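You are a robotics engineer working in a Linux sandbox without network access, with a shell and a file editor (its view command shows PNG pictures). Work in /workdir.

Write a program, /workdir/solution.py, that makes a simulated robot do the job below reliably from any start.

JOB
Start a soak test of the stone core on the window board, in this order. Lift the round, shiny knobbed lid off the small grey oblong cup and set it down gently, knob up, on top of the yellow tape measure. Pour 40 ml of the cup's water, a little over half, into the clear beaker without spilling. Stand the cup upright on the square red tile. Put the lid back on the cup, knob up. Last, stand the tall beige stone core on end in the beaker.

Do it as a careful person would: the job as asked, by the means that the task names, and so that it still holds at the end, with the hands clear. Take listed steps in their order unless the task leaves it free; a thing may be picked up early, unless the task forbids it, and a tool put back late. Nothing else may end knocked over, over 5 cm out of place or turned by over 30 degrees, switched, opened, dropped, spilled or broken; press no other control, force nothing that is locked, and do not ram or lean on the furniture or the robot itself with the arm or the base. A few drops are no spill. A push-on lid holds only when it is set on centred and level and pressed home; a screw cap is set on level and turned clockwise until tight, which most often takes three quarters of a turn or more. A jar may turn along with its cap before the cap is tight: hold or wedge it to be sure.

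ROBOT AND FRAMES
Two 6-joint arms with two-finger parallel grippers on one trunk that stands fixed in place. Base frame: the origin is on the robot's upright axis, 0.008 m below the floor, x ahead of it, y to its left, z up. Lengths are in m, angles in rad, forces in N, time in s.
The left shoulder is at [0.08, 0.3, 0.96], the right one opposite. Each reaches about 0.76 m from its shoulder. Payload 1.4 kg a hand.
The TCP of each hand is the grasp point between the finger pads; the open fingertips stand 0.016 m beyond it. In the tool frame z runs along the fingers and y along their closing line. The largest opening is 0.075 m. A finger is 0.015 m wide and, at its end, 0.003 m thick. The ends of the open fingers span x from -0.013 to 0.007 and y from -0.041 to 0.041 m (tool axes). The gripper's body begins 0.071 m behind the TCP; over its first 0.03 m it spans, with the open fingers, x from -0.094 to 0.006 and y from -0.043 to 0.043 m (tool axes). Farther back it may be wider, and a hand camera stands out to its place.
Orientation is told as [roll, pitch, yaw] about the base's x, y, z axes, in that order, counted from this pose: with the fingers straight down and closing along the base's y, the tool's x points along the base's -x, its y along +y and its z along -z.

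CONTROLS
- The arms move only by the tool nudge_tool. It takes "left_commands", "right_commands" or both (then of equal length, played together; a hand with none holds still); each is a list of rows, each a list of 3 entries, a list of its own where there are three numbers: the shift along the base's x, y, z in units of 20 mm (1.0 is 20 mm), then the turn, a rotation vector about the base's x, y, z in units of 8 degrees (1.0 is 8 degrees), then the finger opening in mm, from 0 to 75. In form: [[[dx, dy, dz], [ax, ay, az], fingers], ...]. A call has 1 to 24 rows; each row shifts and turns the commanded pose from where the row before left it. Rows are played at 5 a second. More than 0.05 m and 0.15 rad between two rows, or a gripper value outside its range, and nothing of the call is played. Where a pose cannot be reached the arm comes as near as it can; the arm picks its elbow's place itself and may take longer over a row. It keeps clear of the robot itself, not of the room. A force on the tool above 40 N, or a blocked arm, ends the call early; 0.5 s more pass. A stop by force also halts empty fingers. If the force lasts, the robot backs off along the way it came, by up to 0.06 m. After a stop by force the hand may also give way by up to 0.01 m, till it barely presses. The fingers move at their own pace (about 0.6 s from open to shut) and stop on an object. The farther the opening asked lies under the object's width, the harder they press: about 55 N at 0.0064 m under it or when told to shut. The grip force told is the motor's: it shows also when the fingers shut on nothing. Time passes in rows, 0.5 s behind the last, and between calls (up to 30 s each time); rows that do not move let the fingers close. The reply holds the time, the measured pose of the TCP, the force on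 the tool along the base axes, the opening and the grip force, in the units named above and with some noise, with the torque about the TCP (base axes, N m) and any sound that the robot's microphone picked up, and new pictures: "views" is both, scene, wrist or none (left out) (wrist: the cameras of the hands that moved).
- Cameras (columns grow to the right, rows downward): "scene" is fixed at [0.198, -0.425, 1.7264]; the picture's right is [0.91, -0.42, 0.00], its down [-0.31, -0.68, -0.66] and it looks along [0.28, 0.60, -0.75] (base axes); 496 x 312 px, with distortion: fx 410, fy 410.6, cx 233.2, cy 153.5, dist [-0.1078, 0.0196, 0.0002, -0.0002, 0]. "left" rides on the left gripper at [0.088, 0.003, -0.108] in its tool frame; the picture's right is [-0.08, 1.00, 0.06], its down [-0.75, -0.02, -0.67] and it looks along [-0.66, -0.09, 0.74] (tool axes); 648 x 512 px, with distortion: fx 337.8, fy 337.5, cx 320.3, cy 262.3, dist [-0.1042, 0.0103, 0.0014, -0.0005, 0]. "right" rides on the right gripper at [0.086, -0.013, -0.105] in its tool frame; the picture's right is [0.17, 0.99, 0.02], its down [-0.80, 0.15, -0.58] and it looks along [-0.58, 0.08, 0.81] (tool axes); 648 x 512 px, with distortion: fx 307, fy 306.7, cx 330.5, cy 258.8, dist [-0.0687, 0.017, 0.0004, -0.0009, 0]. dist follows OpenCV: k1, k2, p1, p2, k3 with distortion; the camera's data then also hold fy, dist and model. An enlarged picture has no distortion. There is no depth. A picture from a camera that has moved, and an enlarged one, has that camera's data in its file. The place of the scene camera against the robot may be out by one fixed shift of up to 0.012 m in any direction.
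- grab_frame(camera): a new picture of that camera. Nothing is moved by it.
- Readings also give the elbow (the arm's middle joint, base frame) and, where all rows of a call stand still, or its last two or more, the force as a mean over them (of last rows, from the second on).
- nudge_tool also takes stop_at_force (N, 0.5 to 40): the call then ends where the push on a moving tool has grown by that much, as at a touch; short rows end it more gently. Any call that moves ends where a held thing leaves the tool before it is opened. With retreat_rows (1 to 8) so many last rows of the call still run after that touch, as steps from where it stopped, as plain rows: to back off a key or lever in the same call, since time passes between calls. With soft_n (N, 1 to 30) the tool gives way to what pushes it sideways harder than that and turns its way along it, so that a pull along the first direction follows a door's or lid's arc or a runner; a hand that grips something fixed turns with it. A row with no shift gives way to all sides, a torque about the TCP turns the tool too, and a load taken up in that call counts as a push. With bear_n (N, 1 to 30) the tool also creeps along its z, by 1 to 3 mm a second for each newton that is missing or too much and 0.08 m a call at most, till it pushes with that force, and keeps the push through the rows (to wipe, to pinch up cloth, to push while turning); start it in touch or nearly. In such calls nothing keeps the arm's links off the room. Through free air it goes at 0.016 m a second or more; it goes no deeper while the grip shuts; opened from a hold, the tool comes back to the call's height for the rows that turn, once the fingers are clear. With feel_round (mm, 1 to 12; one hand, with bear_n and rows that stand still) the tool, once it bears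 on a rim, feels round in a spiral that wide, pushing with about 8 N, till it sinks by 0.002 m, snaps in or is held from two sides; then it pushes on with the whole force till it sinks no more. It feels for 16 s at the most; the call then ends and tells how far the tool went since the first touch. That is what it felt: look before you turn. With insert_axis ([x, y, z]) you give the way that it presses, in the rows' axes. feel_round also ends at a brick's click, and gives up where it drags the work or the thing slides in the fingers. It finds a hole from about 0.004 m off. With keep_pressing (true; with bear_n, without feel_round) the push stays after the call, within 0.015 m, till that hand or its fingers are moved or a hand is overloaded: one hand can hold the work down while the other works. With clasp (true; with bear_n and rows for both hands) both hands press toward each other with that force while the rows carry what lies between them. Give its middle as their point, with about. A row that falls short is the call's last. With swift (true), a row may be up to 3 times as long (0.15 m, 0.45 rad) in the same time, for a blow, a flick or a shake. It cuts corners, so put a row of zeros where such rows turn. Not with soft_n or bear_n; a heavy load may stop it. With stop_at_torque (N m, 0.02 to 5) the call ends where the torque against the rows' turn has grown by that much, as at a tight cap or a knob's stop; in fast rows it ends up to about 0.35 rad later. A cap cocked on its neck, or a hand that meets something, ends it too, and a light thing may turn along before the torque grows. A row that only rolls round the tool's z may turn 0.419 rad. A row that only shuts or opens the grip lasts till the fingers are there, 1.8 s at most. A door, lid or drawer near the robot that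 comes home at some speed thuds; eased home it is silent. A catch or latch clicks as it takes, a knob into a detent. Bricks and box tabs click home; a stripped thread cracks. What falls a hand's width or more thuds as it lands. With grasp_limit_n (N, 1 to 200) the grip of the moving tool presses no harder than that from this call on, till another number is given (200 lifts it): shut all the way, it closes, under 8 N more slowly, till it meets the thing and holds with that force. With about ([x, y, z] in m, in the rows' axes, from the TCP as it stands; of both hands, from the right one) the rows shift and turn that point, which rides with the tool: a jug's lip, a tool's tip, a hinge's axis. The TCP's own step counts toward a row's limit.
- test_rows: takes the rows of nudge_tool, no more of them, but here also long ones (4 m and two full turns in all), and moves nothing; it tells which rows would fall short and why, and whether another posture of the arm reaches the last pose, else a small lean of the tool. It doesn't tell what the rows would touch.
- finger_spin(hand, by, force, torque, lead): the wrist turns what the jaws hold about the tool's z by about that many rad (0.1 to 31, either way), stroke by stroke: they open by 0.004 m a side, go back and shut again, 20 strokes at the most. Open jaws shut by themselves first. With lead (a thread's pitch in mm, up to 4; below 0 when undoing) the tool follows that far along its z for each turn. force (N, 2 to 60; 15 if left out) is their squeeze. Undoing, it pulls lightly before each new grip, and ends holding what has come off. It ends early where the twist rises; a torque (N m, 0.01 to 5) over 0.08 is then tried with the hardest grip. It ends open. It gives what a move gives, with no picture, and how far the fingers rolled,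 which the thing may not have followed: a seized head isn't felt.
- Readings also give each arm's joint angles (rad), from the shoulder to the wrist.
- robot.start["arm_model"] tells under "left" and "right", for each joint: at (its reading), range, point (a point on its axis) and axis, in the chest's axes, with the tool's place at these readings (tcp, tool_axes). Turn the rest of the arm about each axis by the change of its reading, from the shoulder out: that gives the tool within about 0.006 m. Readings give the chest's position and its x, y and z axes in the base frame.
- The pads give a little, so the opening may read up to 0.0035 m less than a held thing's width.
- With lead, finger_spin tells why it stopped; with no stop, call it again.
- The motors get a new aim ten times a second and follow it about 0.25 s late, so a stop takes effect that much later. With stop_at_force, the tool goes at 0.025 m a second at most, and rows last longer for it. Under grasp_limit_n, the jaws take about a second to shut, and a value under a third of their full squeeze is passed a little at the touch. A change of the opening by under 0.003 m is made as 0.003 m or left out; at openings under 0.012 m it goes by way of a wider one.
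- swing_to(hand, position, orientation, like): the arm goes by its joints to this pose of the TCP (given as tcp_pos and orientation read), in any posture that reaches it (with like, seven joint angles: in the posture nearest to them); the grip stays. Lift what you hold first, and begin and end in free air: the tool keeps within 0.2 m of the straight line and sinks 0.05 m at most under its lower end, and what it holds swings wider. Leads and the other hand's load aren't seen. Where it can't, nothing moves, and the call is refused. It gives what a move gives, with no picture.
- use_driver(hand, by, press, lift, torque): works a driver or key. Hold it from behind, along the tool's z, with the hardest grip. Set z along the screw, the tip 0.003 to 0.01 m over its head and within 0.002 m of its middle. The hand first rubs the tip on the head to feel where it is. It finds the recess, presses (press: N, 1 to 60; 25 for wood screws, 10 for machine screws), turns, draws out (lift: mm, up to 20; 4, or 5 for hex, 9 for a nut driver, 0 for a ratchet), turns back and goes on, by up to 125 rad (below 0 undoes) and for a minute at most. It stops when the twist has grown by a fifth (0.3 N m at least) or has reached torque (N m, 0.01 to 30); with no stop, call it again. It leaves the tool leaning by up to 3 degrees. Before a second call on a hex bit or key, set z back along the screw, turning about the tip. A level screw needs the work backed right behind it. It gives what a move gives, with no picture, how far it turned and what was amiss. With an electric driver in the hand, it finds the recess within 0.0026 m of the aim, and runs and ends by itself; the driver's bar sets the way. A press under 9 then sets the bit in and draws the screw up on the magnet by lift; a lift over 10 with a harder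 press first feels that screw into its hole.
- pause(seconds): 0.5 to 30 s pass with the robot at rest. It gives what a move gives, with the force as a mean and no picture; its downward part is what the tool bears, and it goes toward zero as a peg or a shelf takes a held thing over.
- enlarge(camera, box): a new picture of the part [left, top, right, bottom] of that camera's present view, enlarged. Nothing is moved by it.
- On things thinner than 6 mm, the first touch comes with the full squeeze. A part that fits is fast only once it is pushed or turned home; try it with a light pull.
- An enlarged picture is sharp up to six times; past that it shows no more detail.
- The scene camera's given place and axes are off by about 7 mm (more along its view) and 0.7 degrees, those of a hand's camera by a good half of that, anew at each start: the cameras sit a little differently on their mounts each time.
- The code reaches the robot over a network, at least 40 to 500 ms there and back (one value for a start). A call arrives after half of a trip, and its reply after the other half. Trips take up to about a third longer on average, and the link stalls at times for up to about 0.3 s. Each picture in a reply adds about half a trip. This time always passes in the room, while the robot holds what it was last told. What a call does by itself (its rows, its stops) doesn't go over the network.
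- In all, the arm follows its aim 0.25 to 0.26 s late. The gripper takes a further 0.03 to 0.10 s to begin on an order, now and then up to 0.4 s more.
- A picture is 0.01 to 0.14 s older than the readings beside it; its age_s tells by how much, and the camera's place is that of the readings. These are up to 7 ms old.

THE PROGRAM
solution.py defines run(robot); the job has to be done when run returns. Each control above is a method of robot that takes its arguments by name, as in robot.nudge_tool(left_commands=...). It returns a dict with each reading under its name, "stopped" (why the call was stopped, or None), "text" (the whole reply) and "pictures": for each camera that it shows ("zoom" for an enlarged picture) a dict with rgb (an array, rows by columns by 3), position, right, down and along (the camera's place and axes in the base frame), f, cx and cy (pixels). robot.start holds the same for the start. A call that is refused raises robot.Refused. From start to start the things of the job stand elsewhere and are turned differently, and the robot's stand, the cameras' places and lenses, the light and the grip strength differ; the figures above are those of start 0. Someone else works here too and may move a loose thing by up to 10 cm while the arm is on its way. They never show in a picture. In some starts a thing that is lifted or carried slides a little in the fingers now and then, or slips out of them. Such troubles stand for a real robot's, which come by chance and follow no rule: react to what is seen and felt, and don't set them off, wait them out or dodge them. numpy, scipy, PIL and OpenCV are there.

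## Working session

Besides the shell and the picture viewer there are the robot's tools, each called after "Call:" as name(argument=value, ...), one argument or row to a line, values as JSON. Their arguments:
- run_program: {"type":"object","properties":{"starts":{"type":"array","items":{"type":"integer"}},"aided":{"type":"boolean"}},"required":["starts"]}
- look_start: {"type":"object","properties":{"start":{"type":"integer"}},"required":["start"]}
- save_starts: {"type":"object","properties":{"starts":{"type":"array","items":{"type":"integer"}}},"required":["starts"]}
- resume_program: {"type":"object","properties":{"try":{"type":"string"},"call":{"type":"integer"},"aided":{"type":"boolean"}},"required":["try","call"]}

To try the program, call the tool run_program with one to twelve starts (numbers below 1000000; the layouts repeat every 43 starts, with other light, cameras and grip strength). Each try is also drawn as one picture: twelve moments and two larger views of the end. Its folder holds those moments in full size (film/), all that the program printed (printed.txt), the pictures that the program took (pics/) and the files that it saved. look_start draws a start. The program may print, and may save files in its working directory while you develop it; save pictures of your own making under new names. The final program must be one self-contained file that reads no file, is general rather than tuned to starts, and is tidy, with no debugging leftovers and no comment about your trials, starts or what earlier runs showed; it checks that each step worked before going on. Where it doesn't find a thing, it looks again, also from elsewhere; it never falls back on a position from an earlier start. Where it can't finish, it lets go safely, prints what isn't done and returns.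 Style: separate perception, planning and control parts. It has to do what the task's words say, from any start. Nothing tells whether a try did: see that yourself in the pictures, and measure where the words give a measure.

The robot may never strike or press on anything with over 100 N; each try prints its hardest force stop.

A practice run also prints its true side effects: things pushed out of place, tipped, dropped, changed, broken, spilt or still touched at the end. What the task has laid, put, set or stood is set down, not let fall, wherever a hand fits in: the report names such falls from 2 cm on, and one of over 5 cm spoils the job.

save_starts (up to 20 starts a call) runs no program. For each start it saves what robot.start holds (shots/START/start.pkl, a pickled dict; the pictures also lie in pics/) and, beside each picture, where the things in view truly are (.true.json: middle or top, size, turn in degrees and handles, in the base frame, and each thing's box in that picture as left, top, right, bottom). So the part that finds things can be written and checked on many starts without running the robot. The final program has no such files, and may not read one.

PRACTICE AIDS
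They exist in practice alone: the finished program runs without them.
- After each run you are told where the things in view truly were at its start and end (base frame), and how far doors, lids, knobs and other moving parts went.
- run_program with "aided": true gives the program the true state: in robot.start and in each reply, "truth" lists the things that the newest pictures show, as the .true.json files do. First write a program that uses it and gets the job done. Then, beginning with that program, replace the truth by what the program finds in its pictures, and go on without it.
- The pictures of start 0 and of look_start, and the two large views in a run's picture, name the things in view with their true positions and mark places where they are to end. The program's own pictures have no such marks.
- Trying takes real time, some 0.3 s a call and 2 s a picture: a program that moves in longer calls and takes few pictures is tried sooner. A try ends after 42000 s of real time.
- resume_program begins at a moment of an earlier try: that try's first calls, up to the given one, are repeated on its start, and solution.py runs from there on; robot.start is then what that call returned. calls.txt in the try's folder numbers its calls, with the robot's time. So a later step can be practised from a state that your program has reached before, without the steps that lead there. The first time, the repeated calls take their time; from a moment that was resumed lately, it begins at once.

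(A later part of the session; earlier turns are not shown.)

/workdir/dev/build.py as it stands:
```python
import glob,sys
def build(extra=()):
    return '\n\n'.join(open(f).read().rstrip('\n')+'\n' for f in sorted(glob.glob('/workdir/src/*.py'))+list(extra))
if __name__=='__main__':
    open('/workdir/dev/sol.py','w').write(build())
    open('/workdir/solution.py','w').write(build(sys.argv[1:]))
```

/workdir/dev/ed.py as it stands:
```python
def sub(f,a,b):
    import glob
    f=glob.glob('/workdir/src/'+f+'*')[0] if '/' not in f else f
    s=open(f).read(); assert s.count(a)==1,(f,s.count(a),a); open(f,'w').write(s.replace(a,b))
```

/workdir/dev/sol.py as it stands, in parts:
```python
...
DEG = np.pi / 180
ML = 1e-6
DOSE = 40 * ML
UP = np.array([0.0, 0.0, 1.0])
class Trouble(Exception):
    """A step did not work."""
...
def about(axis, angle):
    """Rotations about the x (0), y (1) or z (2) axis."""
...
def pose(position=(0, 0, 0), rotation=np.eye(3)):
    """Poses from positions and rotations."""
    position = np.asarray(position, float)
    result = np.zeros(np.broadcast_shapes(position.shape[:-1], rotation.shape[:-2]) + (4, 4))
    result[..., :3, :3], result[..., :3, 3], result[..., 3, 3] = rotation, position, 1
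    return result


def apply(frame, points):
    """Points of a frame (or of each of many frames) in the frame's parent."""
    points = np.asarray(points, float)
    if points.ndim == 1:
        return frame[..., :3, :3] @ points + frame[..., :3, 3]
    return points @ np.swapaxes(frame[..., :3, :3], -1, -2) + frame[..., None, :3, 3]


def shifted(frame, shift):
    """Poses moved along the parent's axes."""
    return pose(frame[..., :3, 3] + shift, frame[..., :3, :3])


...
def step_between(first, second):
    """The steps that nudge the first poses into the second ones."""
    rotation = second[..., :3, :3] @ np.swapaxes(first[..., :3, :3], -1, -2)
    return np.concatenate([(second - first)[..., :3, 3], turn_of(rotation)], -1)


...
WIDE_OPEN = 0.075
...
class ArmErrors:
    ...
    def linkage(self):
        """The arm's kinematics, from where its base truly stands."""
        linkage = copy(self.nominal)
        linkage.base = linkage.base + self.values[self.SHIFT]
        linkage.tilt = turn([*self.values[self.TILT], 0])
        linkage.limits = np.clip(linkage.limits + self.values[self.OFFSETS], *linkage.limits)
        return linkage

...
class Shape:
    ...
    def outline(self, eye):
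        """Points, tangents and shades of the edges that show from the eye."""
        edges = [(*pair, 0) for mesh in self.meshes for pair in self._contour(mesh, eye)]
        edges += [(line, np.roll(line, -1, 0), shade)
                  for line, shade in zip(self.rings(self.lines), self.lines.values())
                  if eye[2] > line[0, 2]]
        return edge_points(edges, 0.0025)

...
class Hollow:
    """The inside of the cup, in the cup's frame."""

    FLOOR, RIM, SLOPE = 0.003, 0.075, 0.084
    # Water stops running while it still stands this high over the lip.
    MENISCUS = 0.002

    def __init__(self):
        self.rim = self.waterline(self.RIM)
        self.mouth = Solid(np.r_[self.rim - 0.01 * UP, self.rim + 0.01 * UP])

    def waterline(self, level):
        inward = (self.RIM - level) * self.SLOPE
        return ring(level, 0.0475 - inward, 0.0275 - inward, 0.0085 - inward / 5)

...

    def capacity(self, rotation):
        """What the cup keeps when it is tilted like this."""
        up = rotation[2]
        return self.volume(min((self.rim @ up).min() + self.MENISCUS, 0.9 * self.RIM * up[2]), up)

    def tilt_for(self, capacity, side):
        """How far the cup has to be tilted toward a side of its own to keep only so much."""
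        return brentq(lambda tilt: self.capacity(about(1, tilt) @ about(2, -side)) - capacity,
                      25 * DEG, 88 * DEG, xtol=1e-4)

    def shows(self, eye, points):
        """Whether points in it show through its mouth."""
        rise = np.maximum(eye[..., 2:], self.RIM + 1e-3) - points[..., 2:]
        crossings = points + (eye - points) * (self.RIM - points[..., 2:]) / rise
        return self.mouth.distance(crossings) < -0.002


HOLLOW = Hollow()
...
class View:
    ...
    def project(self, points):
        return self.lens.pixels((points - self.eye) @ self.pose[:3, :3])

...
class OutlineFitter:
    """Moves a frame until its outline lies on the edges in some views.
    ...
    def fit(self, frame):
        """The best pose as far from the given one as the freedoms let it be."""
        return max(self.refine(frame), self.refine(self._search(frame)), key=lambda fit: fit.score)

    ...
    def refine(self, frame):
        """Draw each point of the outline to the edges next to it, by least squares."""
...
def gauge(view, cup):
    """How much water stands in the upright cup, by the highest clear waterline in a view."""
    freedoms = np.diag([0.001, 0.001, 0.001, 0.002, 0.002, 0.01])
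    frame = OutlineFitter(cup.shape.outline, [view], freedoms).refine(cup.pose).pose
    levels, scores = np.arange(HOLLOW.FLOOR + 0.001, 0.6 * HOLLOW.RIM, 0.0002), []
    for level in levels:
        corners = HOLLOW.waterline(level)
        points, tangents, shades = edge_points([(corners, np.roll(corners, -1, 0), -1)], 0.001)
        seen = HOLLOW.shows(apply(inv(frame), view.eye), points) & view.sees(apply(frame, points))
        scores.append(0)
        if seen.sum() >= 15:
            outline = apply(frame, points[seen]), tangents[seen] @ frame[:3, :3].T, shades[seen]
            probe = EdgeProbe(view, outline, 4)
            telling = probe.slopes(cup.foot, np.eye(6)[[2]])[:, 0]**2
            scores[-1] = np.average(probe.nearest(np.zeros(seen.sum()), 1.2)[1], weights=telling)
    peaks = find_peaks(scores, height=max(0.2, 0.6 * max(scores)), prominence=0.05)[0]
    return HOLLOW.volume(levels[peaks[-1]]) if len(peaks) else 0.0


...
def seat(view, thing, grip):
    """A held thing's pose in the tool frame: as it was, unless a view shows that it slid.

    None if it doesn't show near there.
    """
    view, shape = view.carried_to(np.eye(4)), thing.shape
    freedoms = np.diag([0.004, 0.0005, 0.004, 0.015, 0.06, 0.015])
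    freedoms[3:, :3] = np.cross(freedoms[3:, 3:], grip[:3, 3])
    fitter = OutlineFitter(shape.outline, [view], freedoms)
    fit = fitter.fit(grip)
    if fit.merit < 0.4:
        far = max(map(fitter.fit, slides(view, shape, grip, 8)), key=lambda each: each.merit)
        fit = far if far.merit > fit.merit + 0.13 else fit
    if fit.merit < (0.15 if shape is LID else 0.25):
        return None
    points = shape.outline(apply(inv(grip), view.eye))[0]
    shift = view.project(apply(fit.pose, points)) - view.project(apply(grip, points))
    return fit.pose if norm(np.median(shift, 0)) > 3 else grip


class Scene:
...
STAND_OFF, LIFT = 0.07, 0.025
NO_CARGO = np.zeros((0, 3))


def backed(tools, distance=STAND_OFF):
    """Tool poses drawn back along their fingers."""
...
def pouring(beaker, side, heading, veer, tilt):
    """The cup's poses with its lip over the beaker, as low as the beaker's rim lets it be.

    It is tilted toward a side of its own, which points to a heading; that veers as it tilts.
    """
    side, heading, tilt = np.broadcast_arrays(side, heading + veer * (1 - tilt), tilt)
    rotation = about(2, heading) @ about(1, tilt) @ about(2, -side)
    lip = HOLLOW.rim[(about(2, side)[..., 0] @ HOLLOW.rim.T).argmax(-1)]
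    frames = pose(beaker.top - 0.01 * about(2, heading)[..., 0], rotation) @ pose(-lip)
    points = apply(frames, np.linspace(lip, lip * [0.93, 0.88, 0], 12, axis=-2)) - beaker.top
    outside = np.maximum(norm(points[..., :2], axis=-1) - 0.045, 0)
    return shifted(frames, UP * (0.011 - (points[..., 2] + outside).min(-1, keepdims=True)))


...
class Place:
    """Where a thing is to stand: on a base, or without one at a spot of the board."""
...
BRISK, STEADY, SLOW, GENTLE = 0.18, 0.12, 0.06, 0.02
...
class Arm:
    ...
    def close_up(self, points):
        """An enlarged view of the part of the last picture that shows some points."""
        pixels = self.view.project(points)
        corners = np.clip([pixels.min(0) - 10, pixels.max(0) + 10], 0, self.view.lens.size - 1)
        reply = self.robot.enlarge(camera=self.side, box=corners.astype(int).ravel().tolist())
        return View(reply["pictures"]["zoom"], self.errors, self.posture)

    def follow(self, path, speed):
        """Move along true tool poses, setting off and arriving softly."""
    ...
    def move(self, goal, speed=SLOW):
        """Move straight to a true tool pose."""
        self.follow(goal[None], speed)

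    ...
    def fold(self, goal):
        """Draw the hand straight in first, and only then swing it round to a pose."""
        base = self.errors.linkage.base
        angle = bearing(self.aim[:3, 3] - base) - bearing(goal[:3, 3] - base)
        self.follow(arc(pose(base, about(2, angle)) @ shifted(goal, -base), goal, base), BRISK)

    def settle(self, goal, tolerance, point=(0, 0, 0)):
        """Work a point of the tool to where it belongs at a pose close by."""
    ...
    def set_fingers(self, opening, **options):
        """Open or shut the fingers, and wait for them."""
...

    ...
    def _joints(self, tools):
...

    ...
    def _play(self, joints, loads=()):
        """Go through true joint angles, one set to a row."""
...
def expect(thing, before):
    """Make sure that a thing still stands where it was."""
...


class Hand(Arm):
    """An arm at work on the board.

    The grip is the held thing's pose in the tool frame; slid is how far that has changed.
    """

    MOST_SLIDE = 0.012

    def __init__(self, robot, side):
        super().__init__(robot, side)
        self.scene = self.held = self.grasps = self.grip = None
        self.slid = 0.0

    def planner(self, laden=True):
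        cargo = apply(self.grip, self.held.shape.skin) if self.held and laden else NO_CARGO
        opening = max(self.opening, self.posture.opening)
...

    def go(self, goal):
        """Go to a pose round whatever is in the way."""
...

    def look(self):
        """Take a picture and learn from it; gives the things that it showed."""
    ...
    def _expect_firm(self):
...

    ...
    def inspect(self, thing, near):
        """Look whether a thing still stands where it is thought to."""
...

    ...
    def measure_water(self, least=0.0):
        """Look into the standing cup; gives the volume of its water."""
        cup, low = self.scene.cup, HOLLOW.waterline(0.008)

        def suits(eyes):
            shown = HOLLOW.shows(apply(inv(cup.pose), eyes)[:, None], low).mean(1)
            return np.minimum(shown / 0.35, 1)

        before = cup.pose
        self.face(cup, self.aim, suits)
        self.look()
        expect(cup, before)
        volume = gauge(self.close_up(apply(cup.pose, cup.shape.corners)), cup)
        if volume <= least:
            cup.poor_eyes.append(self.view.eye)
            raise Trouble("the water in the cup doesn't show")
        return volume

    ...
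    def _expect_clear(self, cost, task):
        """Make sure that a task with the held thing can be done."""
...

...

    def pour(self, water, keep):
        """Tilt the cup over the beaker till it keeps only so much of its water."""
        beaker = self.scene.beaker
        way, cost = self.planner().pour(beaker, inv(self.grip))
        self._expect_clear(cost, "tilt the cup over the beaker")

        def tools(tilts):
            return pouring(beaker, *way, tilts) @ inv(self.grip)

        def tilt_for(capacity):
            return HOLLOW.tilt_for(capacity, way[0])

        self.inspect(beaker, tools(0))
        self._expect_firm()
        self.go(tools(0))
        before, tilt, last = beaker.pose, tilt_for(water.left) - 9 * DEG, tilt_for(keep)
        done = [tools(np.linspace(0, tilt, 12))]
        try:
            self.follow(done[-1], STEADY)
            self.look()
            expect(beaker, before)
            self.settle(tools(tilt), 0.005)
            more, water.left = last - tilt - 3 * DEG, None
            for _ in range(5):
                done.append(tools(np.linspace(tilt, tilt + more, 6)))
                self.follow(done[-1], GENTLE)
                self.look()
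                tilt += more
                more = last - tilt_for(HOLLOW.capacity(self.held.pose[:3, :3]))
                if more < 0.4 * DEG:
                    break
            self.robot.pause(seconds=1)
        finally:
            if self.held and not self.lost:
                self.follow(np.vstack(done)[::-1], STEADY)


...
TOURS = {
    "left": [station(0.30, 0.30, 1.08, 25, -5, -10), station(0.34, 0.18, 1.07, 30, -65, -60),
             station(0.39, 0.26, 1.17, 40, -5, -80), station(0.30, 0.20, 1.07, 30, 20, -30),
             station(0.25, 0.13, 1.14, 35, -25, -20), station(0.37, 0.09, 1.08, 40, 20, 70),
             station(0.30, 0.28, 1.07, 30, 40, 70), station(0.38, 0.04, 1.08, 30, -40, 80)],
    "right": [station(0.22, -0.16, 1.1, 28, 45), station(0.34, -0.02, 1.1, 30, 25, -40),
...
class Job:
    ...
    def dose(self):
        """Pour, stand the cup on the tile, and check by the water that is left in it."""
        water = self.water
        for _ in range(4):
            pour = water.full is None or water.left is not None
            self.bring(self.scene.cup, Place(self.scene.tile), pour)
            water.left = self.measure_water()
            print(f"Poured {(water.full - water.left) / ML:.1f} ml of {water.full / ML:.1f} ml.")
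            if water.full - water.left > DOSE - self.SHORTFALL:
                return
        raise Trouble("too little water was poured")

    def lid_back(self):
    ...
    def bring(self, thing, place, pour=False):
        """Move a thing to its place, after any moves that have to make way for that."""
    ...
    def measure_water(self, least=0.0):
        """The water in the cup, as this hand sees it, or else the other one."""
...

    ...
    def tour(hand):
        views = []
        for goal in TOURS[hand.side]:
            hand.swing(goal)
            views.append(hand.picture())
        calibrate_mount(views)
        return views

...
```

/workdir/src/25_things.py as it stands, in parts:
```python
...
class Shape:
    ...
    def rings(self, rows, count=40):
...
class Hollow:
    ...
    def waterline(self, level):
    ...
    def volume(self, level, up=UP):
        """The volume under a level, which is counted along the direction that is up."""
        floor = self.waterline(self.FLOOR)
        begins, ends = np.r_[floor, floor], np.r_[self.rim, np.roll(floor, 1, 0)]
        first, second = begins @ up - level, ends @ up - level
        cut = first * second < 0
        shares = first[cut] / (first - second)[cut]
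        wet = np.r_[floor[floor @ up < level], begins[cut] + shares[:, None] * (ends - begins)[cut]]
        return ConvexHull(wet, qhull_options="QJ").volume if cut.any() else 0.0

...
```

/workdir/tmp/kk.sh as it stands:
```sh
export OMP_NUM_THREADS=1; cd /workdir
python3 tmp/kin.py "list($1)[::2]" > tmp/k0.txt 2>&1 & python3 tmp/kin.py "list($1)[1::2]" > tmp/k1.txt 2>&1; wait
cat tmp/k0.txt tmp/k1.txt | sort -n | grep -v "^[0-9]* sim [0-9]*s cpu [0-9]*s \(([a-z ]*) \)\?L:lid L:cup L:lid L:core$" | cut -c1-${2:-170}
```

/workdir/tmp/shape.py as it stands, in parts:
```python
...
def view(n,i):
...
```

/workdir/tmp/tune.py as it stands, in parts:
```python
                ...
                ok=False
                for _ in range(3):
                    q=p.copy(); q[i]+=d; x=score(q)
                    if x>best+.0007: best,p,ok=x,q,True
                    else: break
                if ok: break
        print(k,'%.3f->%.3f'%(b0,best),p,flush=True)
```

```bash
cd /workdir && cp -r src tmp/src_017 && cat > tmp/e1.py <<'EOF'
import sys; sys.path.insert(0,'dev')
from ed import sub
import re
# --- pour
s=open('src/75_hand.py').read()
i=s.index('    def pour(self, water, keep):')
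s=s[:i]+'''    def pour(self, water, keep):
        """Tilt the cup over the beaker, so that it keeps only so much of its water.

        A slow trickle would run down the cup's outside, so the stream is cut off while it's full.
        """
        beaker = self.scene.beaker
        way, cost = self.planner().pour(beaker, inv(self.grip))
        self._expect_clear(cost, "tilt the cup over the beaker")

        def tools(tilts):
            return pouring(beaker, *way, tilts) @ inv(self.grip)

        self.inspect(beaker, tools(0))
        self._expect_firm()
        self.go(tools(0))
        before, tilts = beaker.pose, pouring_tilts(water.left, keep, way[0])
        approach = tools(np.linspace(0, tilts[0], 12))
        try:
            self.follow(approach, STEADY)
            self.look()
            expect(beaker, before)
            self._expect_firm()
            self.settle(tools(tilts[0]), 0.004)
            water.left = None
            self._play(self._joints(tools(tilts[1:])))
        finally:
            if self.held and not self.lost:
                nearest = norm(step_between(self.aim, approach), axis=1).argmin()
                self.follow(approach[nearest::-1], STEADY)
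'''
open('src/75_hand.py','w').write(s)
sub('50','''    frames = pose(beaker.top - 0.01 * about(2, heading)[..., 0], rotation) @ pose(-lip)''',
'''    frames = pose(beaker.top + 0.007 * about(2, heading)[..., 0], rotation) @ pose(-lip)''')
sub('50','''    return shifted(frames, UP * (0.011 - (points[..., 2] + outside).min(-1, keepdims=True)))
''','''    return shifted(frames, UP * (0.009 - (points[..., 2] + outside).min(-1, keepdims=True)))


def pouring_tilts(volume, keep, side):
    """The cup's tilt in each row of a pour: from the brink to full flow, a while there, back."""
    ready, flowing, done = (HOLLOW.tilt_for(water, side, head) for water, head in (
        (volume, -FREEBOARD), (keep, LAST_HEAD), (keep, -FREEBOARD)))
    return np.interp(range(25), [0, 12, 20, 24], [ready, flowing, flowing, done])
''')
sub('50','''NO_CARGO = np.zeros((0, 3))
''','''NO_CARGO = np.zeros((0, 3))
# How far the water stands under the cup's lip around a pour, and over it as the pour is cut off.
FREEBOARD, LAST_HEAD = 0.005, 0.005
''')
s=open('src/25_things.py').read()
i=s.index('    def capacity(self'); j=s.index('    def shows(self')
s=s[:i]+'''    def tilt_for(self, volume, side, head):
        """The tilt toward a side at which so much water stands that high over the lip."""
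        def surplus(tilt):
            up = (about(1, tilt) @ about(2, -side))[2]
            return volume - self.volume(min((self.rim @ up).min() + head, self.RIM * up[2]), up)

        return brentq(surplus, 25 * DEG, 88 * DEG, xtol=1e-4)

'''+s[j:]
s=s.replace('''    # Water stops running while it still stands this high over the lip.
    MENISCUS = 0.002
''','')
open('src/25_things.py','w').write(s)
# --- gauge
sub('40','''    """How much water stands in the upright cup, by the highest clear waterline in a view."""''',
'''    """The water in the upright cup by the highest waterline in a view, and how clear that is."""''')
sub('40','''    return HOLLOW.volume(levels[peaks[-1]]) if len(peaks) else 0.0''',
'''    return (HOLLOW.volume(levels[peaks[-1]]), scores[peaks[-1]]) if len(peaks) else (0.0, 0.0)''')
sub('75','''        volume = gauge(self.close_up(apply(cup.pose, cup.shape.corners)), cup)
        if volume <= least:
''','''        for _ in range(3):
            volume, clarity = gauge(self.close_up(apply(cup.pose, cup.shape.corners)), cup)
            if clarity > self.CALM_WATER:
                break
            self.robot.pause(seconds=2)
        if volume <= least or clarity < self.CALM_WATER - 0.1 * len(cup.poor_eyes):
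''')
sub('75','''    MOST_SLIDE = 0.012
''','''    MOST_SLIDE, CALM_WATER = 0.012, 0.55
''')
sub('75','''"""Look into the standing cup; gives the volume of its water."""''','''"""Look into the standing cup; gives the volume of its water, once that lies calm."""''')
# --- seat
sub('40','''    points = shape.outline(apply(inv(grip), view.eye))[0]
    shift = view.project(apply(fit.pose, points)) - view.project(apply(grip, points))
    return fit.pose if norm(np.median(shift, 0)) > 3 else grip
''','''    points = shape.outline(apply(inv(grip), view.eye))[0]
    shift = view.project(apply(fit.pose, points)) - view.project(apply(grip, points))
    unmoved = OutlineFitter(shape.outline, [view], freedoms / 15).refine(grip)
    return fit.pose if norm(np.median(shift, 0)) > 3 and unmoved.merit < 0.42 * fit.merit else grip
''')
# --- dose
sub('90','''        for _ in range(4):
            pour = water.full is None or water.left is not None
            self.bring(self.scene.cup, Place(self.scene.tile), pour)
            water.left = self.measure_water()
            print(f"Poured {(water.full - water.left) / ML:.1f} ml of {water.full / ML:.1f} ml.")
            if water.full - water.left > DOSE - self.SHORTFALL:
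                return
        raise Trouble("too little water was poured")
''','''        pour = water.full is None or water.left is not None
        self.bring(self.scene.cup, Place(self.scene.tile), pour)
        water.left = self.measure_water()
        print(f"Poured {(water.full - water.left) / ML:.1f} ml of {water.full / ML:.1f} ml.")
        if water.full - water.left < DOSE - self.SHORTFALL:
            raise Trouble("too little water was poured")
''')
# --- fold
sub('70','''        """Draw the hand straight in first, and only then swing it round to a pose."""
        base = self.errors.linkage.base
''','''        """Make the hand narrow and draw it straight in, and only then swing it round to a pose."""
        base = self.errors.linkage.base
        self.set_fingers(0.03)
        self.move(shifted(self.aim, [-0.04, 0, 0.01]))
''')
sub('90','''        views = []
        for goal in TOURS[hand.side]:''','''        views, hand.opening = [], WIDE_OPEN
        for goal in TOURS[hand.side]:''')
EOF
python3 tmp/e1.py && python3 dev/build.py dev/spy.py && cat > tmp/q1.py <<'EOF'
import sys; sys.path.insert(0,'dev')
from sol import *
for side in (32,45,58):
  for full in (62,70,78,86):
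    t=pouring_tilts(full*ML,(full-40)*ML,side*DEG)/DEG
    print(side,full,t[[0,12,24]].round(1),[round(HOLLOW.tilt_for(v*ML,side*DEG,h)/DEG,1) for v,h in ((full,0),(full-40,0),(full-40,.002),(full-40,.004),(full-41,.005))])
EOF
python3 tmp/q1.py; grep -h "Poured" runs/017_*/printed.txt; cat tmp/kin.py
```

```text
32 62 [46.7 60.2 59.9] [51.9, 65.4, 66.4, 59.3, 60.7]
32 70 [44.7 56.6 56.7] [49.8, 62.2, 63.3, 55.6, 57.0]
32 78 [42.9 53.3 53.8] [47.9, 59.2, 60.4, 52.4, 53.7]
32 86 [41.2 50.4 51.2] [46.1, 56.6, 57.8, 49.4, 50.7]
45 62 [47.1 57.5 59.3] [52.1, 64.7, 54.8, 56.6, 57.9]
45 70 [45.3 54.3 56.2] [50.2, 61.5, 51.8, 53.5, 54.7]
45 78 [43.6 52.3 53.5] [48.5, 58.7, 49.9, 51.5, 52.5]
45 86 [42.  50.5 51.2] [46.8, 56.3, 48.1, 49.7, 50.7]
58 62 [49.  58.1 60.1] [54.0, 65.5, 66.1, 57.3, 58.3]
58 70 [47.4 56.3 57.2] [52.3, 62.5, 63.0, 55.5, 56.5]
58 78 [45.8 54.6 54.8] [50.7, 59.9, 60.5, 53.8, 54.8]
58 86 [44.3 53.  52.7] [49.2, 57.7, 58.3, 52.2, 53.2]
Poured 33.0 ml of 72.1 ml.
Poured 36.0 ml of 72.1 ml.
Poured 35.2 ml of 71.3 ml.
Poured 44.9 ml of 72.9 ml.
Poured 36.7 ml of 72.1 ml.
Poured 36.7 ml of 72.9 ml.
Poured 38.2 ml of 72.1 ml.
"""kinematic simulation of the whole job with true poses"""
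import sys,time,types; sys.path.insert(0,'/workdir/dev')
from util import *; import sol; from sol import *
ROWS=[0]; OUT=[]
def _send(self,c,**k):
    j,sp=self.errors.nominal.inverse(c); ROWS[0]+=len(c)+4
    if sp.min()<-.03: OUT.append('!limit %.2f %s %s'%(sp.min(),'/'.join(f.name for f in __import__('traceback').extract_stack()[-6:-2]),j[sp.argmin()].round(2)))
    self._note(self.aim,self.opening or W[0]); self.command=c[-1]
W=[0]; Arm._send=_send; ArmErrors.true_tool=lambda s,p:p.tool
def pic(self):
    v=copy(self.view); v.posture=self.posture; v.given=self.aim@self.mount; v.place(); self.view=v; ROWS[0]+=4; return v
Arm.picture=pic; Arm.close_up=lambda s,p:None; sol.seat=lambda v,t,g:g; sol.calibrate_mount=lambda v:None; Board.align=lambda *a:True
def mw(v,c): return 74*ML if J.water.full is None else 34*ML
sol.gauge=mw
def chk(self,t,v):
    s=max([x[2] for x in self._fitter(t,[v])._sightings(t.pose)] or [0]); SH[t.name]=s
    if s>.5: t.missing=False
    return s>.3
SH={}; Scene.check=chk
tk=Hand.take
def take(self,m): W[0]=m.grasps.width; OUT.append(self.side[0].upper()+':'+m.thing.name+'*'*(W[0]<.01)); tk(self,m)
Arm.weigh=lambda s:None
Hand.take=take
rk=Planner.route
def route(self,a,b):
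    try: p=rk(self,a,b)
    except Trouble:
        pickle.dump((self,a,b),open('/workdir/tmp/route.pkl','wb')); raise
    run=np.r_[0,norm(np.diff(p[:,:3,3],axis=0),axis=1).cumsum()]; c=self._clearance(p,self.linkage.inverse(p)[0]); r=self._risk(c,run[:,None])
    if r>.4: k=(np.minimum(c[0],c[-1])-c.min(0)).argmax(); OUT.append('risk%.1f(o%d %dmm)'%(r,k,1000*c.min(0)[k]))
    return p
Planner.route=route
sol.print=lambda *a: OUT.append(' '.join(map(str,a))) if not str(a[0]).startswith(('Done','Poured')) else None
def jiggle(S,rng):
    t=S.things[rng.integers(1,6)]
    for _ in range(100):
        d=about(2,rng.uniform(0,7))[:,0]*rng.uniform(.04,.1); P=shifted(t.pose,d)@pose(rotation=about(2,rng.uniform(-.5,.5))); X=apply(P,skin(t.shape.corners,.01)); B=apply(inv(S.board.frame),X)
        if B[:,0].min()>.01 and B[:,0].max()<.255 and B[:,1].min()>.14 and B[:,1].max()<.81 and min(x.distance(X).min() for o in S.things[1:] if o is not t for x in o.solids())>.012:
            t.pose=P
            if t is S.cup: S.lid.pose=shifted(S.lid.pose,d)
            return t.name
for s in eval(sys.argv[1]):
    S=true_scene(s%100); OUT.clear(); ROWS[0]=0; t=time.process_time()
    if s>=100: OUT.append('(%s moved)'%jiggle(S,np.random.default_rng(s)))
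    J=Job(types.SimpleNamespace(start=start(s%100),pause=lambda seconds:0,Refused=KeyError))
    def survey_():
        J.scene=J.left.scene=S
        for h,p in ((J.left,TOURS['left'][-1]),(J.right,RESTS['right'])): h.aim=p; h._note(p,.075)
    J.survey=survey_; J.run(); print(s,'sim %.0fs cpu %.0fs'%(ROWS[0]*.2,time.process_time()-t),*OUT[:14],flush=True)
```

```bash
cd /workdir && for d in runs/01[0-7]*; do w=$(grep -h "== water" $d/trace.txt 2>/dev/null | awk '{printf "%s ",$NF}'); [ -n "$w" ] && echo -n "$(basename $d | sed s/_start/_/): $w| "; done; echo; cat > tmp/e2.py <<'EOF'
import sys; sys.path.insert(0,'dev')
from ed import sub
s=open('src/25_things.py').read()
i=s.index('        floor = self.waterline(self.FLOOR)'); j=s.index('    def tilt_for(self')
s=s[:i]+'''        rings = np.array([self.waterline(self.FLOOR), self.rim])
        begins, ends = np.r_[rings, rings], np.r_[rings[::-1], np.roll(rings, 1, 1)]
        first, second = begins @ up - level, ends @ up - level
        cut = first * second < 0
        shares = first[cut] / (first - second)[cut]
        wet = np.r_[rings[rings @ up < level], begins[cut] + shares[:, None] * (ends - begins)[cut]]
        return ConvexHull(wet, qhull_options="QJ").volume if len(wet) else 0.0

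'''+s[j:]
open('src/25_things.py','w').write(s)
sub('25','min((self.rim @ up).min() + head, self.RIM * up[2])','(self.rim @ up).min() + head')
sub('tmp/kin.py','return 74*ML if J.water.full is None else 34*ML','return (74*ML if J.water.full is None else 34*ML),.8')
EOF
python3 tmp/e2.py && python3 dev/build.py dev/spy.py && python3 tmp/q1.py
```

```text
010_19: 71.3 71.3 | 010_2: 72.9 | 010_27: 70.6 72.1 | 010_7: 70.6 71.3 | 011_2: 72.1 70.6 | 011_27: 70.6 71.3 | 011_8: 72.1 70.6 | 011_9: 72.9 72.1 | 012_13: 70.6 72.1 | 012_23: 71.3 71.3 | 012_5: 70.6 70.6 | 014_17: 72.1 72.1 | 014_2: 72.1 72.1 | 014_26: 69.8 70.6 | 014_3: 72.9 71.3 | 014_8: 72.1 72.1 | 014_9: 72.9 71.3 | 016_11: 71.3 71.3 | 016_12: 72.1 71.3 | 016_27: 70.6 71.3 | 016_29: 72.1 71.3 | 016_32: 71.3 71.3 | 016_5: 72.1 71.3 | 016_9: 72.1 71.3 | 017_0: 72.1 39.2 36.2 | 017_1: 71.3 36.2 | 017_10: 72.9 28.0 | 017_14: 72.1 35.4 | 017_4: 72.9 36.2 | 017_6: 72.1 33.9 | 
32 62 [46.7 71.5 59.9] [51.9, 65.4, 67.8, 70.3, 72.0]
32 70 [44.7 68.1 56.7] [49.8, 62.2, 64.5, 66.9, 68.5]
32 78 [42.9 65.1 53.8] [47.9, 59.2, 61.5, 63.9, 65.4]
32 86 [41.2 62.4 51.2] [46.1, 56.6, 58.9, 61.2, 62.7]
45 62 [47.1 70.6 59.3] [52.1, 64.7, 67.0, 69.4, 71.1]
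45 70 [45.3 67.2 56.2] [50.2, 61.5, 63.7, 66.0, 67.6]
45 78 [43.6 64.4 53.5] [48.5, 58.7, 60.9, 63.2, 64.7]
45 86 [42.  61.8 51.2] [46.8, 56.3, 58.5, 60.7, 62.1]
58 62 [49.  71.5 60.1] [54.0, 65.5, 67.9, 70.3, 72.0]
58 70 [47.4 68.3 57.2] [52.3, 62.5, 64.7, 67.1, 68.6]
58 78 [45.8 65.5 54.8] [50.7, 59.9, 62.1, 64.4, 65.8]
58 86 [44.3 63.2 52.7] [49.2, 57.7, 59.9, 62.1, 63.5]
```

```bash
cd /workdir && python3 - <<'EOF'
import sys; sys.path.insert(0,'dev')
from ed import sub
sub('50','FREEBOARD, LAST_HEAD = 0.005, 0.005','FREEBOARD, LAST_HEAD = 0.005, 0.0035')
EOF
python3 dev/build.py dev/spy.py && time bash tmp/kk.sh "range(33)"
```

```text
0 sim 220s cpu 6s L:lid R:cup L:cup L:lid L:core
1 sim 214s cpu 7s L:lid R:cup L:cup L:lid L:core
3 sim 197s cpu 7s L:lid L:cup* L:cup L:lid L:core
5 sim 220s cpu 6s L:lid R:cup L:cup L:lid L:core
6 sim 254s cpu 6s L:lid R:cup L:cup L:lid R:core L:core
8 sim 212s cpu 7s L:lid R:cup L:cup L:lid L:core
11 sim 258s cpu 6s L:lid R:cup L:cup L:lid R:core L:core
13 sim 192s cpu 7s L:lid L:core risk0.7(o6 29mm) L:cup L:lid L:core
17 sim 214s cpu 6s L:lid R:cup L:cup L:lid L:core
23 sim 216s cpu 7s L:lid R:cup* L:cup L:lid L:core
26 sim 190s cpu 7s L:lid L:cup* L:cup L:lid L:core
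28 sim 219s cpu 7s L:lid R:cup L:cup L:lid L:core
29 sim 205s cpu 5s R:lid L:cup L:lid R:core
32 sim 216s cpu 7s L:lid R:cup L:cup L:lid L:core
real	1m39.777s
user	2m52.701s
sys	0m18.897s
```

Call:
run_program(
  starts=[57,15,16,18,20,21,22,24],
  aided=true,
)

```text
start 57: the program ran to its end; ended at 201 s after 131 calls; force stops 0; side effects: none; picture: runs/020_start57/film.png
truly, at the start (base frame, m): plug middle [0.469, 0.058, 0.947], turned 106.0 degrees; tape measure middle [0.387, 0.013, 0.885], turned 91.0 degrees; gauging cup middle [0.469, 0.058, 0.896], turned 106.0 degrees; test beaker middle [0.523, 0.183, 0.904], turned 105.0 degrees; lifted quarry tile middle [0.43, 0.363, 0.869], turned -158.0 degrees; stone core middle [0.573, -0.025, 0.931], turned -87.0 degrees; yellow card middle [0.41, -0.143, 0.86], its own corners [[0.383, -0.117, 0.859], [0.386, -0.172, 0.859], [0.436, -0.169, 0.859], [0.433, -0.114, 0.859]], 100% lying open; scrap of red barrier tape middle [0.511, -0.191, 0.864], its own corners [[0.43, -0.189, 0.859], [0.445, -0.238, 0.863], [0.591, -0.193, 0.861], [0.577, -0.145, 0.859]], 81% lying open; tape measure hook middle [0.387, 0.053, 0.871], slid to -0.0 (shut 0.0, open 0.069); laser level middle [0.459, 0.628, 0.979], turned -101.0 degrees; offcut of red cord middle [0.446, 0.722, 0.864]
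truly, at the end (base frame, m): plug middle [0.429, 0.366, 0.967], turned 147.0 degrees; tape measure middle [0.388, 0.013, 0.885], turned 91.0 degrees; gauging cup middle [0.43, 0.366, 0.916], turned -169.0 degrees; test beaker middle [0.523, 0.183, 0.904], turned 105.0 degrees; lifted quarry tile middle [0.43, 0.363, 0.869], turned -158.0 degrees; stone core middle [0.526, 0.182, 0.935], turned -87.0 degrees; laser level middle [0.459, 0.628, 0.979], turned -101.0 degrees; offcut of red cord middle [0.446, 0.722, 0.864]; yellow card middle [0.41, -0.143, 0.86], its own corners [[0.383, -0.117, 0.859], [0.386, -0.172, 0.859], [0.436, -0.169, 0.859], [0.433, -0.114, 0.859]], 100% lying open; scrap of red barrier tape middle [0.511, -0.191, 0.864], its own corners [[0.43, -0.189, 0.859], [0.445, -0.238, 0.863], [0.591, -0.193, 0.861], [0.577, -0.145, 0.859]], 81% lying open
truly, parts that move: tape measure hook slides from 0 (shut) to 69 (open) mm: -0 at the start, -0 to -0 on the way, -0 at the end; laser level head turns from 0 (shut) to 360 (open) degrees: 0 at the start, 0 to 0 on the way, 0 at the end; front window left casement turns from 0 (shut) to 75 (open) degrees: 0 at the start, 0 to 0 on the way, 0 at the end; front window right casement turns from 0 (shut) to 75 (open) degrees: 0 at the start, 0 to 0 on the way, 0 at the end
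Done: find the things
Done: set the lid on the tape measure
Poured 41.9 ml of 72.9 ml.
Done: pour 40 ml into the beaker and stand the cup on the tile
Done: put the lid back on the cup
Done: stand the core in the beaker
Done: check that all still stands in its place

start 15: the program ran to its end; ended at 244 s after 175 calls; force stops 0; side effects: none; picture: runs/020_start15/film.png
truly, at the start (base frame, m): plug middle [0.411, -0.022, 0.947], turned -148.0 degrees; tape measure middle [0.426, 0.194, 0.886], turned -91.0 degrees; gauging cup middle [0.411, -0.022, 0.896], turned -148.0 degrees; test beaker middle [0.525, 0.216, 0.904], turned -50.0 degrees; lifted quarry tile middle [0.408, 0.385, 0.869], turned -3.0 degrees; stone core middle [0.553, -0.005, 0.931], turned -80.0 degrees; tape measure hook middle [0.425, 0.152, 0.871], slid to -0.0 (shut 0.0, open 0.073); yellow card middle [0.418, -0.102, 0.86], its own corners [[0.39, -0.078, 0.859], [0.397, -0.132, 0.859], [0.447, -0.126, 0.859], [0.44, -0.072, 0.859]], 100% lying open; scrap of red barrier tape middle [0.523, -0.143, 0.864], its own corners [[0.442, -0.147, 0.859], [0.461, -0.194, 0.863], [0.603, -0.139, 0.861], [0.586, -0.093, 0.859]], 81% lying open; laser level middle [0.415, 0.67, 0.979], turned -97.0 degrees; laser level head middle [0.42, 0.67, 1.014], turned to 0.0 degrees (shut 0.0, open 360.0)
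truly, at the end (base frame, m): plug middle [0.407, 0.383, 0.967], turned -98.0 degrees; tape measure middle [0.426, 0.194, 0.886], turned -91.0 degrees; gauging cup middle [0.407, 0.384, 0.916], turned -170.0 degrees; test beaker middle [0.525, 0.216, 0.904], turned -50.0 degrees; lifted quarry tile middle [0.408, 0.385, 0.869], turned -3.0 degrees; stone core middle [0.531, 0.215, 0.935], turned -66.0 degrees; laser level head middle [0.42, 0.67, 1.014], turned to 0.0 degrees (shut 0.0, open 360.0); laser level middle [0.415, 0.67, 0.979], turned -97.0 degrees; tape measure hook middle [0.425, 0.152, 0.871], slid to -0.0 (shut 0.0, open 0.073); offcut of red cord middle [0.372, 0.786, 0.864]
truly, parts that move: tape measure hook slides from 0 (shut) to 73 (open) mm: -0 at the start, -0 to -0 on the way, -0 at the end; laser level head turns from 0 (shut) to 360 (open) degrees: 0 at the start, 0 to 0 on the way, 0 at the end; front window right casement turns from 0 (shut) to 75 (open) degrees: 0 at the start, 0 to 0 on the way, 0 at the end; laser level power button slides from 0 (shut) to 3 (open) mm: -0 at the start, -0 to -0 on the way, -0 at the end
Done: find the things
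Done: set the lid on the tape measure
solution.py:1339: RuntimeWarning: divide by zero encountered in divide
  crowding = ((0.016 / room)**2 - 0.16).sum(-1)
Poured 39.6 ml of 71.3 ml.
Done: pour 40 ml into the beaker and stand the cup on the tile
Done: put the lid back on the cup
Trouble: the left arm stopped: stopped in row 5 (left hand): the held thing left the tool; the commanded pose is now the measured one
Done: stand the core in the beaker
Done: check that all still stands in its place

start 16: the program ran to its end; ended at 208 s after 132 calls; force stops 0; side effects: none; picture: runs/020_start16/film.png
truly, at the start (base frame, m): plug middle [0.458, 0.04, 0.957], turned -128.0 degrees; tape measure middle [0.44, 0.239, 0.895], turned -31.0 degrees; gauging cup middle [0.485, 0.049, 0.906], turned 19.0 degrees; test beaker middle [0.564, 0.306, 0.914], turned -149.0 degrees; lifted quarry tile middle [0.467, 0.473, 0.879], turned 123.0 degrees; stone core middle [0.586, 0.102, 0.941], turned 15.0 degrees; yellow card middle [0.429, -0.06, 0.87], its own corners [[0.401, -0.035, 0.869], [0.407, -0.09, 0.869], [0.457, -0.084, 0.869], [0.45, -0.029, 0.869]], 100% lying open; scrap of red barrier tape middle [0.533, -0.1, 0.874], its own corners [[0.452, -0.104, 0.869], [0.471, -0.152, 0.873], [0.613, -0.097, 0.871], [0.596, -0.051, 0.869]], 81% lying open; laser level middle [0.428, 0.713, 0.989], turned -97.0 degrees
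truly, at the end (base frame, m): plug middle [0.466, 0.472, 0.977], turned -79.0 degrees; tape measure middle [0.44, 0.239, 0.895], turned -31.0 degrees; gauging cup middle [0.467, 0.472, 0.926], turned 19.0 degrees; test beaker middle [0.564, 0.306, 0.914], turned -149.0 degrees; lifted quarry tile middle [0.467, 0.473, 0.879], turned 123.0 degrees; stone core middle [0.566, 0.304, 0.945], turned 15.0 degrees; laser level middle [0.428, 0.713, 0.989], turned -97.0 degrees
truly, parts that move: front window right casement turns from 0 (shut) to 75 (open) degrees: 0 at the start, 0 to 0 on the way, 0 at the end; tape measure hook slides from 0 (shut) to 71 (open) mm: -0 at the start, -0 to -0 on the way, -0 at the end; laser level head turns from 0 (shut) to 360 (open) degrees: 0 at the start, 0 to 0 on the way, 0 at the end
Done: find the things
Done: set the lid on the tape measure
Poured 36.7 ml of 72.1 ml.
Done: pour 40 ml into the beaker and stand the cup on the tile
Done: put the lid back on the cup
Done: stand the core in the beaker
Done: check that all still stands in its place

start 18: the program ran to its end; ended at 220 s after 146 calls; force stops 0; side effects: none; picture: runs/020_start18/film.png
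truly, at the start (base frame, m): plug middle [0.444, 0.106, 0.95], turned -18.0 degrees; tape measure middle [0.394, 0.222, 0.888], turned 64.0 degrees; gauging cup middle [0.444, 0.106, 0.899], turned -18.0 degrees; test beaker middle [0.52, 0.316, 0.907], turned 54.0 degrees; lifted quarry tile middle [0.482, 0.467, 0.871], turned 25.0 degrees; stone core middle [0.596, -0.002, 0.934], turned -153.0 degrees; tape measure hook middle [0.411, 0.259, 0.874], slid to -0.0 (shut 0.0, open 0.07); yellow card middle [0.434, -0.097, 0.862], its own corners [[0.406, -0.073, 0.862], [0.413, -0.127, 0.862], [0.462, -0.121, 0.862], [0.456, -0.067, 0.862]], 100% lying open; scrap of red barrier tape middle [0.538, -0.138, 0.867], its own corners [[0.458, -0.142, 0.862], [0.476, -0.19, 0.866], [0.619, -0.135, 0.864], [0.602, -0.089, 0.862]], 81% lying open; laser level middle [0.434, 0.675, 0.982], turned -97.0 degrees
truly, at the end (base frame, m): plug middle [0.487, 0.468, 0.97], turned 32.0 degrees; tape measure middle [0.394, 0.222, 0.888], turned 64.0 degrees; gauging cup middle [0.487, 0.47, 0.919], turned 20.0 degrees; test beaker middle [0.52, 0.316, 0.907], turned 54.0 degrees; lifted quarry tile middle [0.482, 0.467, 0.871], turned 25.0 degrees; stone core middle [0.524, 0.315, 0.938], turned -146.0 degrees; laser level head middle [0.439, 0.675, 1.016], turned to 0.0 degrees (shut 0.0, open 360.0); laser level middle [0.434, 0.675, 0.982], turned -97.0 degrees
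truly, parts that move: tape measure hook slides from 0 (shut) to 70 (open) mm: -0 at the start, -0 to -0 on the way, -0 at the end; laser level head turns from 0 (shut) to 360 (open) degrees: 0 at the start, 0 to 0 on the way, 0 at the end; laser level power button slides from 0 (shut) to 3 (open) mm: -0 at the start, -0 to -0 on the way, -0 at the end; front window right casement turns from 0 (shut) to 75 (open) degrees: 0 at the start, 0 to 0 on the way, 0 at the end; front window left casement turns from 0 (shut) to 75 (open) degrees: 0 at the start, 0 to 0 on the way, 0 at the end
Done: find the things
Done: set the lid on the tape measure
Poured 41.9 ml of 72.1 ml.
Done: pour 40 ml into the beaker and stand the cup on the tile
Done: put the lid back on the cup
Done: stand the core in the beaker
Done: check that all still stands in its place

start 20: the program ran to its end; ended at 202 s after 139 calls; force stops 0; side effects: none; picture: runs/020_start20/film.png
truly, at the start (base frame, m): plug middle [0.391, -0.025, 0.945], turned -88.0 degrees; tape measure middle [0.504, 0.116, 0.883], turned 92.0 degrees; gauging cup middle [0.391, -0.025, 0.894], turned -88.0 degrees; test beaker middle [0.503, 0.215, 0.901], turned -88.0 degrees; lifted quarry tile middle [0.523, 0.351, 0.866], turned 69.0 degrees; stone core middle [0.602, 0.003, 0.929], turned 177.0 degrees; yellow card middle [0.406, -0.123, 0.857], its own corners [[0.383, -0.093, 0.857], [0.379, -0.148, 0.857], [0.429, -0.152, 0.857], [0.433, -0.098, 0.857]], 100% lying open; scrap of red barrier tape middle [0.5, -0.184, 0.862], its own corners [[0.42, -0.171, 0.857], [0.429, -0.222, 0.86], [0.579, -0.197, 0.859], [0.571, -0.148, 0.857]], 81% lying open; laser level middle [0.559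, 0.634, 0.977], turned -109.0 degrees
truly, at the end (base frame, m): plug middle [0.52, 0.353, 0.965], turned -29.0 degrees; tape measure middle [0.504, 0.116, 0.883], turned 92.0 degrees; gauging cup middle [0.521, 0.354, 0.914], turned 1.0 degrees; test beaker middle [0.503, 0.215, 0.901], turned -88.0 degrees; lifted quarry tile middle [0.523, 0.351, 0.866], turned 69.0 degrees; stone core middle [0.507, 0.212, 0.933], turned 177.0 degrees; laser level middle [0.559, 0.634, 0.977], turned -109.0 degrees; tape measure hook middle [0.503, 0.157, 0.869], slid to -0.0 (shut 0.0, open 0.072); yellow card middle [0.406, -0.123, 0.857], its own corners [[0.383, -0.093, 0.857], [0.379, -0.148, 0.857], [0.429, -0.152, 0.857], [0.433, -0.098, 0.857]], 100% lying open
truly, parts that move: tape measure hook slides from 0 (shut) to 72 (open) mm: -0 at the start, -0 to -0 on the way, -0 at the end; laser level head turns from 0 (shut) to 360 (open) degrees: 0 at the start, 0 to 0 on the way, 0 at the end; laser level power button slides from 0 (shut) to 3 (open) mm: -0 at the start, -0 to -0 on the way, -0 at the end; front window right casement turns from 0 (shut) to 75 (open) degrees: 0 at the start, 0 to 0 on the way, 0 at the end
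Done: find the things
Done: set the lid on the tape measure
Poured 41.9 ml of 72.9 ml.
Done: pour 40 ml into the beaker and stand the cup on the tile
Done: put the lid back on the cup
Done: stand the core in the beaker
Done: check that all still stands in its place

start 21: the program ran to its end; ended at 27 s after 25 calls; force stops 0; side effects: none; picture: runs/020_start21/film.png
truly, at the start (base frame, m): plug middle [0.462, 0.069, 0.944], turned -3.0 degrees; tape measure middle [0.338, 0.181, 0.882], turned 94.0 degrees; gauging cup middle [0.462, 0.069, 0.893], turned -3.0 degrees; test beaker middle [0.43, 0.25, 0.901], turned 18.0 degrees; lifted quarry tile middle [0.426, 0.448, 0.866], turned -93.0 degrees; stone core middle [0.519, -0.027, 0.928], turned -82.0 degrees; tape measure hook middle [0.336, 0.221, 0.868], slid to -0.0 (shut 0.0, open 0.071); yellow card middle [0.343, -0.066, 0.857], its own corners [[0.316, -0.04, 0.856], [0.32, -0.095, 0.856], [0.37, -0.091, 0.856], [0.366, -0.037, 0.856]], 100% lying open; laser level head middle [0.385, 0.705, 1.011], turned to 0.0 degrees (shut 0.0, open 360.0); laser level middle [0.381, 0.706, 0.976], turned -100.0 degrees; scrap of red barrier tape middle [0.445, -0.112, 0.861], its own corners [[0.364, -0.111, 0.856], [0.381, -0.16, 0.86], [0.525, -0.113, 0.858], [0.511, -0.065, 0.856]], 81% lying open
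truly, at the end (base frame, m): plug middle [0.462, 0.069, 0.944], turned -3.0 degrees; tape measure middle [0.338, 0.181, 0.882], turned 94.0 degrees; gauging cup middle [0.462, 0.069, 0.893], turned -3.0 degrees; test beaker middle [0.43, 0.25, 0.901], turned 18.0 degrees; lifted quarry tile middle [0.426, 0.448, 0.866], turned -93.0 degrees; stone core middle [0.519, -0.027, 0.928], turned -82.0 degrees; tape measure hook middle [0.336, 0.221, 0.868], slid to -0.0 (shut 0.0, open 0.071); laser level head middle [0.385, 0.705, 1.011], turned to 0.0 degrees (shut 0.0, open 360.0); laser level middle [0.381, 0.706, 0.976], turned -100.0 degrees
truly, parts that move: tape measure hook slides from 0 (shut) to 71 (open) mm: -0 at the start, -0 to -0 on the way, -0 at the end; laser level head turns from 0 (shut) to 360 (open) degrees: 0 at the start, 0 to 0 on the way, 0 at the end
Trouble: the right arm stopped: a pose was out of reach
Trouble: the right arm stopped: a pose was out of reach
Trouble: the right arm stopped: a pose was out of reach
Trouble: the right arm stopped: a pose was out of reach
Trouble: the right arm stopped: a pose was out of reach
Trouble: the right arm stopped: a pose was out of reach
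Trouble: the right arm stopped: a pose was out of reach
Trouble: the right arm stopped: a pose was out of reach
NOT done: find the things
NOT done: set the lid on the tape measure
NOT done: pour 40 ml into the beaker and stand the cup on the tile
NOT done: put the lid back on the cup
NOT done: stand the core in the beaker
NOT done: check that all still stands in its place

start 22: the program ran to its end; ended at 261 s after 176 calls; force stops 0; side effects: none; picture: runs/020_start22/film.png
truly, at the start (base frame, m): plug middle [0.431, -0.068, 0.954], turned -180.0 degrees; tape measure middle [0.485, 0.09, 0.892], turned -7.0 degrees; gauging cup middle [0.431, -0.068, 0.903], turned -180.0 degrees; test beaker middle [0.512, 0.192, 0.911], turned -85.0 degrees; lifted quarry tile middle [0.45, 0.34, 0.876], turned 21.0 degrees; stone core middle [0.566, -0.143, 0.938], turned -1.0 degrees; yellow card middle [0.396, -0.162, 0.867], its own corners [[0.374, -0.133, 0.866], [0.369, -0.187, 0.866], [0.419, -0.192, 0.866], [0.424, -0.137, 0.866]], 100% lying open; scrap of red barrier tape middle [0.489, -0.224, 0.871], its own corners [[0.41, -0.211, 0.866], [0.418, -0.262, 0.87], [0.568, -0.239, 0.868], [0.561, -0.189, 0.866]], 81% lying open; laser level power button middle [0.496, 0.615, 0.908], slid to -0.0 (shut 0.0, open 0.003); laser level middle [0.56, 0.592, 0.986], turned -110.0 degrees
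truly, at the end (base frame, m): plug middle [0.451, 0.338, 0.974], turned -143.0 degrees; tape measure middle [0.485, 0.09, 0.892], turned -7.0 degrees; gauging cup middle [0.452, 0.339, 0.923], turned -171.0 degrees; test beaker middle [0.521, 0.192, 0.911], turned -87.0 degrees; lifted quarry tile middle [0.45, 0.34, 0.876], turned 21.0 degrees; stone core middle [0.526, 0.192, 0.942], turned 12.0 degrees; laser level power button middle [0.496, 0.615, 0.908], slid to -0.0 (shut 0.0, open 0.003); laser level middle [0.56, 0.592, 0.986], turned -110.0 degrees; yellow card middle [0.396, -0.162, 0.867], its own corners [[0.374, -0.133, 0.866], [0.369, -0.187, 0.866], [0.419, -0.192, 0.866], [0.424, -0.137, 0.866]], 100% lying open; scrap of red barrier tape middle [0.489, -0.224, 0.871], its own corners [[0.41, -0.211, 0.866], [0.418, -0.262, 0.87], [0.568, -0.239, 0.868], [0.561, -0.189, 0.866]], 81% lying open
truly, parts that move: laser level power button slides from 0 (shut) to 3 (open) mm: -0 at the start, -0 to -0 on the way, -0 at the end; laser level head turns from 0 (shut) to 360 (open) degrees: 0 at the start, 0 to 0 on the way, 0 at the end; front window right casement turns from 0 (shut) to 75 (open) degrees: 0 at the start, 0 to 0 on the way, 0 at the end
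Done: find the things
Done: set the lid on the tape measure
Poured 38.3 ml of 73.7 ml.
Done: pour 40 ml into the beaker and stand the cup on the tile
Done: put the lid back on the cup
Done: stand the core in the beaker
Done: check that all still stands in its place

start 24: the program ran to its end; ended at 195 s after 134 calls; force stops 0; side effects: none; picture: runs/020_start24/film.png
truly, at the start (base frame, m): plug middle [0.442, 0.025, 0.96], turned 140.0 degrees; tape measure middle [0.512, 0.15, 0.898], turned 16.0 degrees; gauging cup middle [0.442, 0.025, 0.909], turned 140.0 degrees; test beaker middle [0.523, 0.25, 0.916], turned -75.0 degrees; lifted quarry tile middle [0.482, 0.431, 0.881], turned 117.0 degrees; stone core middle [0.613, 0.018, 0.944], turned -17.0 degrees; yellow card middle [0.43, -0.098, 0.872], its own corners [[0.406, -0.07, 0.871], [0.405, -0.125, 0.871], [0.455, -0.126, 0.871], [0.456, -0.071, 0.872]], 100% lying open; scrap of red barrier tape middle [0.527, -0.154, 0.877], its own corners [[0.447, -0.146, 0.871], [0.458, -0.196, 0.875], [0.607, -0.163, 0.874], [0.597, -0.114, 0.871]], 81% lying open; laser level power button middle [0.478, 0.684, 0.913], slid to -0.0 (shut 0.0, open 0.003); laser level middle [0.543, 0.666, 0.992], turned -106.0 degrees
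truly, at the end (base frame, m): plug middle [0.483, 0.431, 0.98], turned -160.0 degrees; tape measure middle [0.512, 0.15, 0.898], turned 16.0 degrees; gauging cup middle [0.484, 0.432, 0.929], turned -159.0 degrees; test beaker middle [0.523, 0.25, 0.916], turned -75.0 degrees; lifted quarry tile middle [0.482, 0.431, 0.881], turned 117.0 degrees; stone core middle [0.528, 0.249, 0.948], turned -26.0 degrees; laser level power button middle [0.478, 0.684, 0.913], slid to -0.0 (shut 0.0, open 0.003); laser level head middle [0.548, 0.664, 1.026], turned to 0.0 degrees (shut 0.0, open 360.0); laser level middle [0.543, 0.666, 0.992], turned -106.0 degrees
truly, parts that move: laser level power button slides from 0 (shut) to 3 (open) mm: -0 at the start, -0 to -0 on the way, -0 at the end; laser level head turns from 0 (shut) to 360 (open) degrees: 0 at the start, 0 to 0 on the way, 0 at the end; front window right casement turns from 0 (shut) to 75 (open) degrees: 0 at the start, 0 to 0 on the way, 0 at the end
Done: find the things
Done: set the lid on the tape measure
Poured 41.9 ml of 72.1 ml.
Done: pour 40 ml into the beaker and stand the cup on the tile
Done: put the lid back on the cup
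Done: stand the core in the beaker
Done: check that all still stands in its place
```

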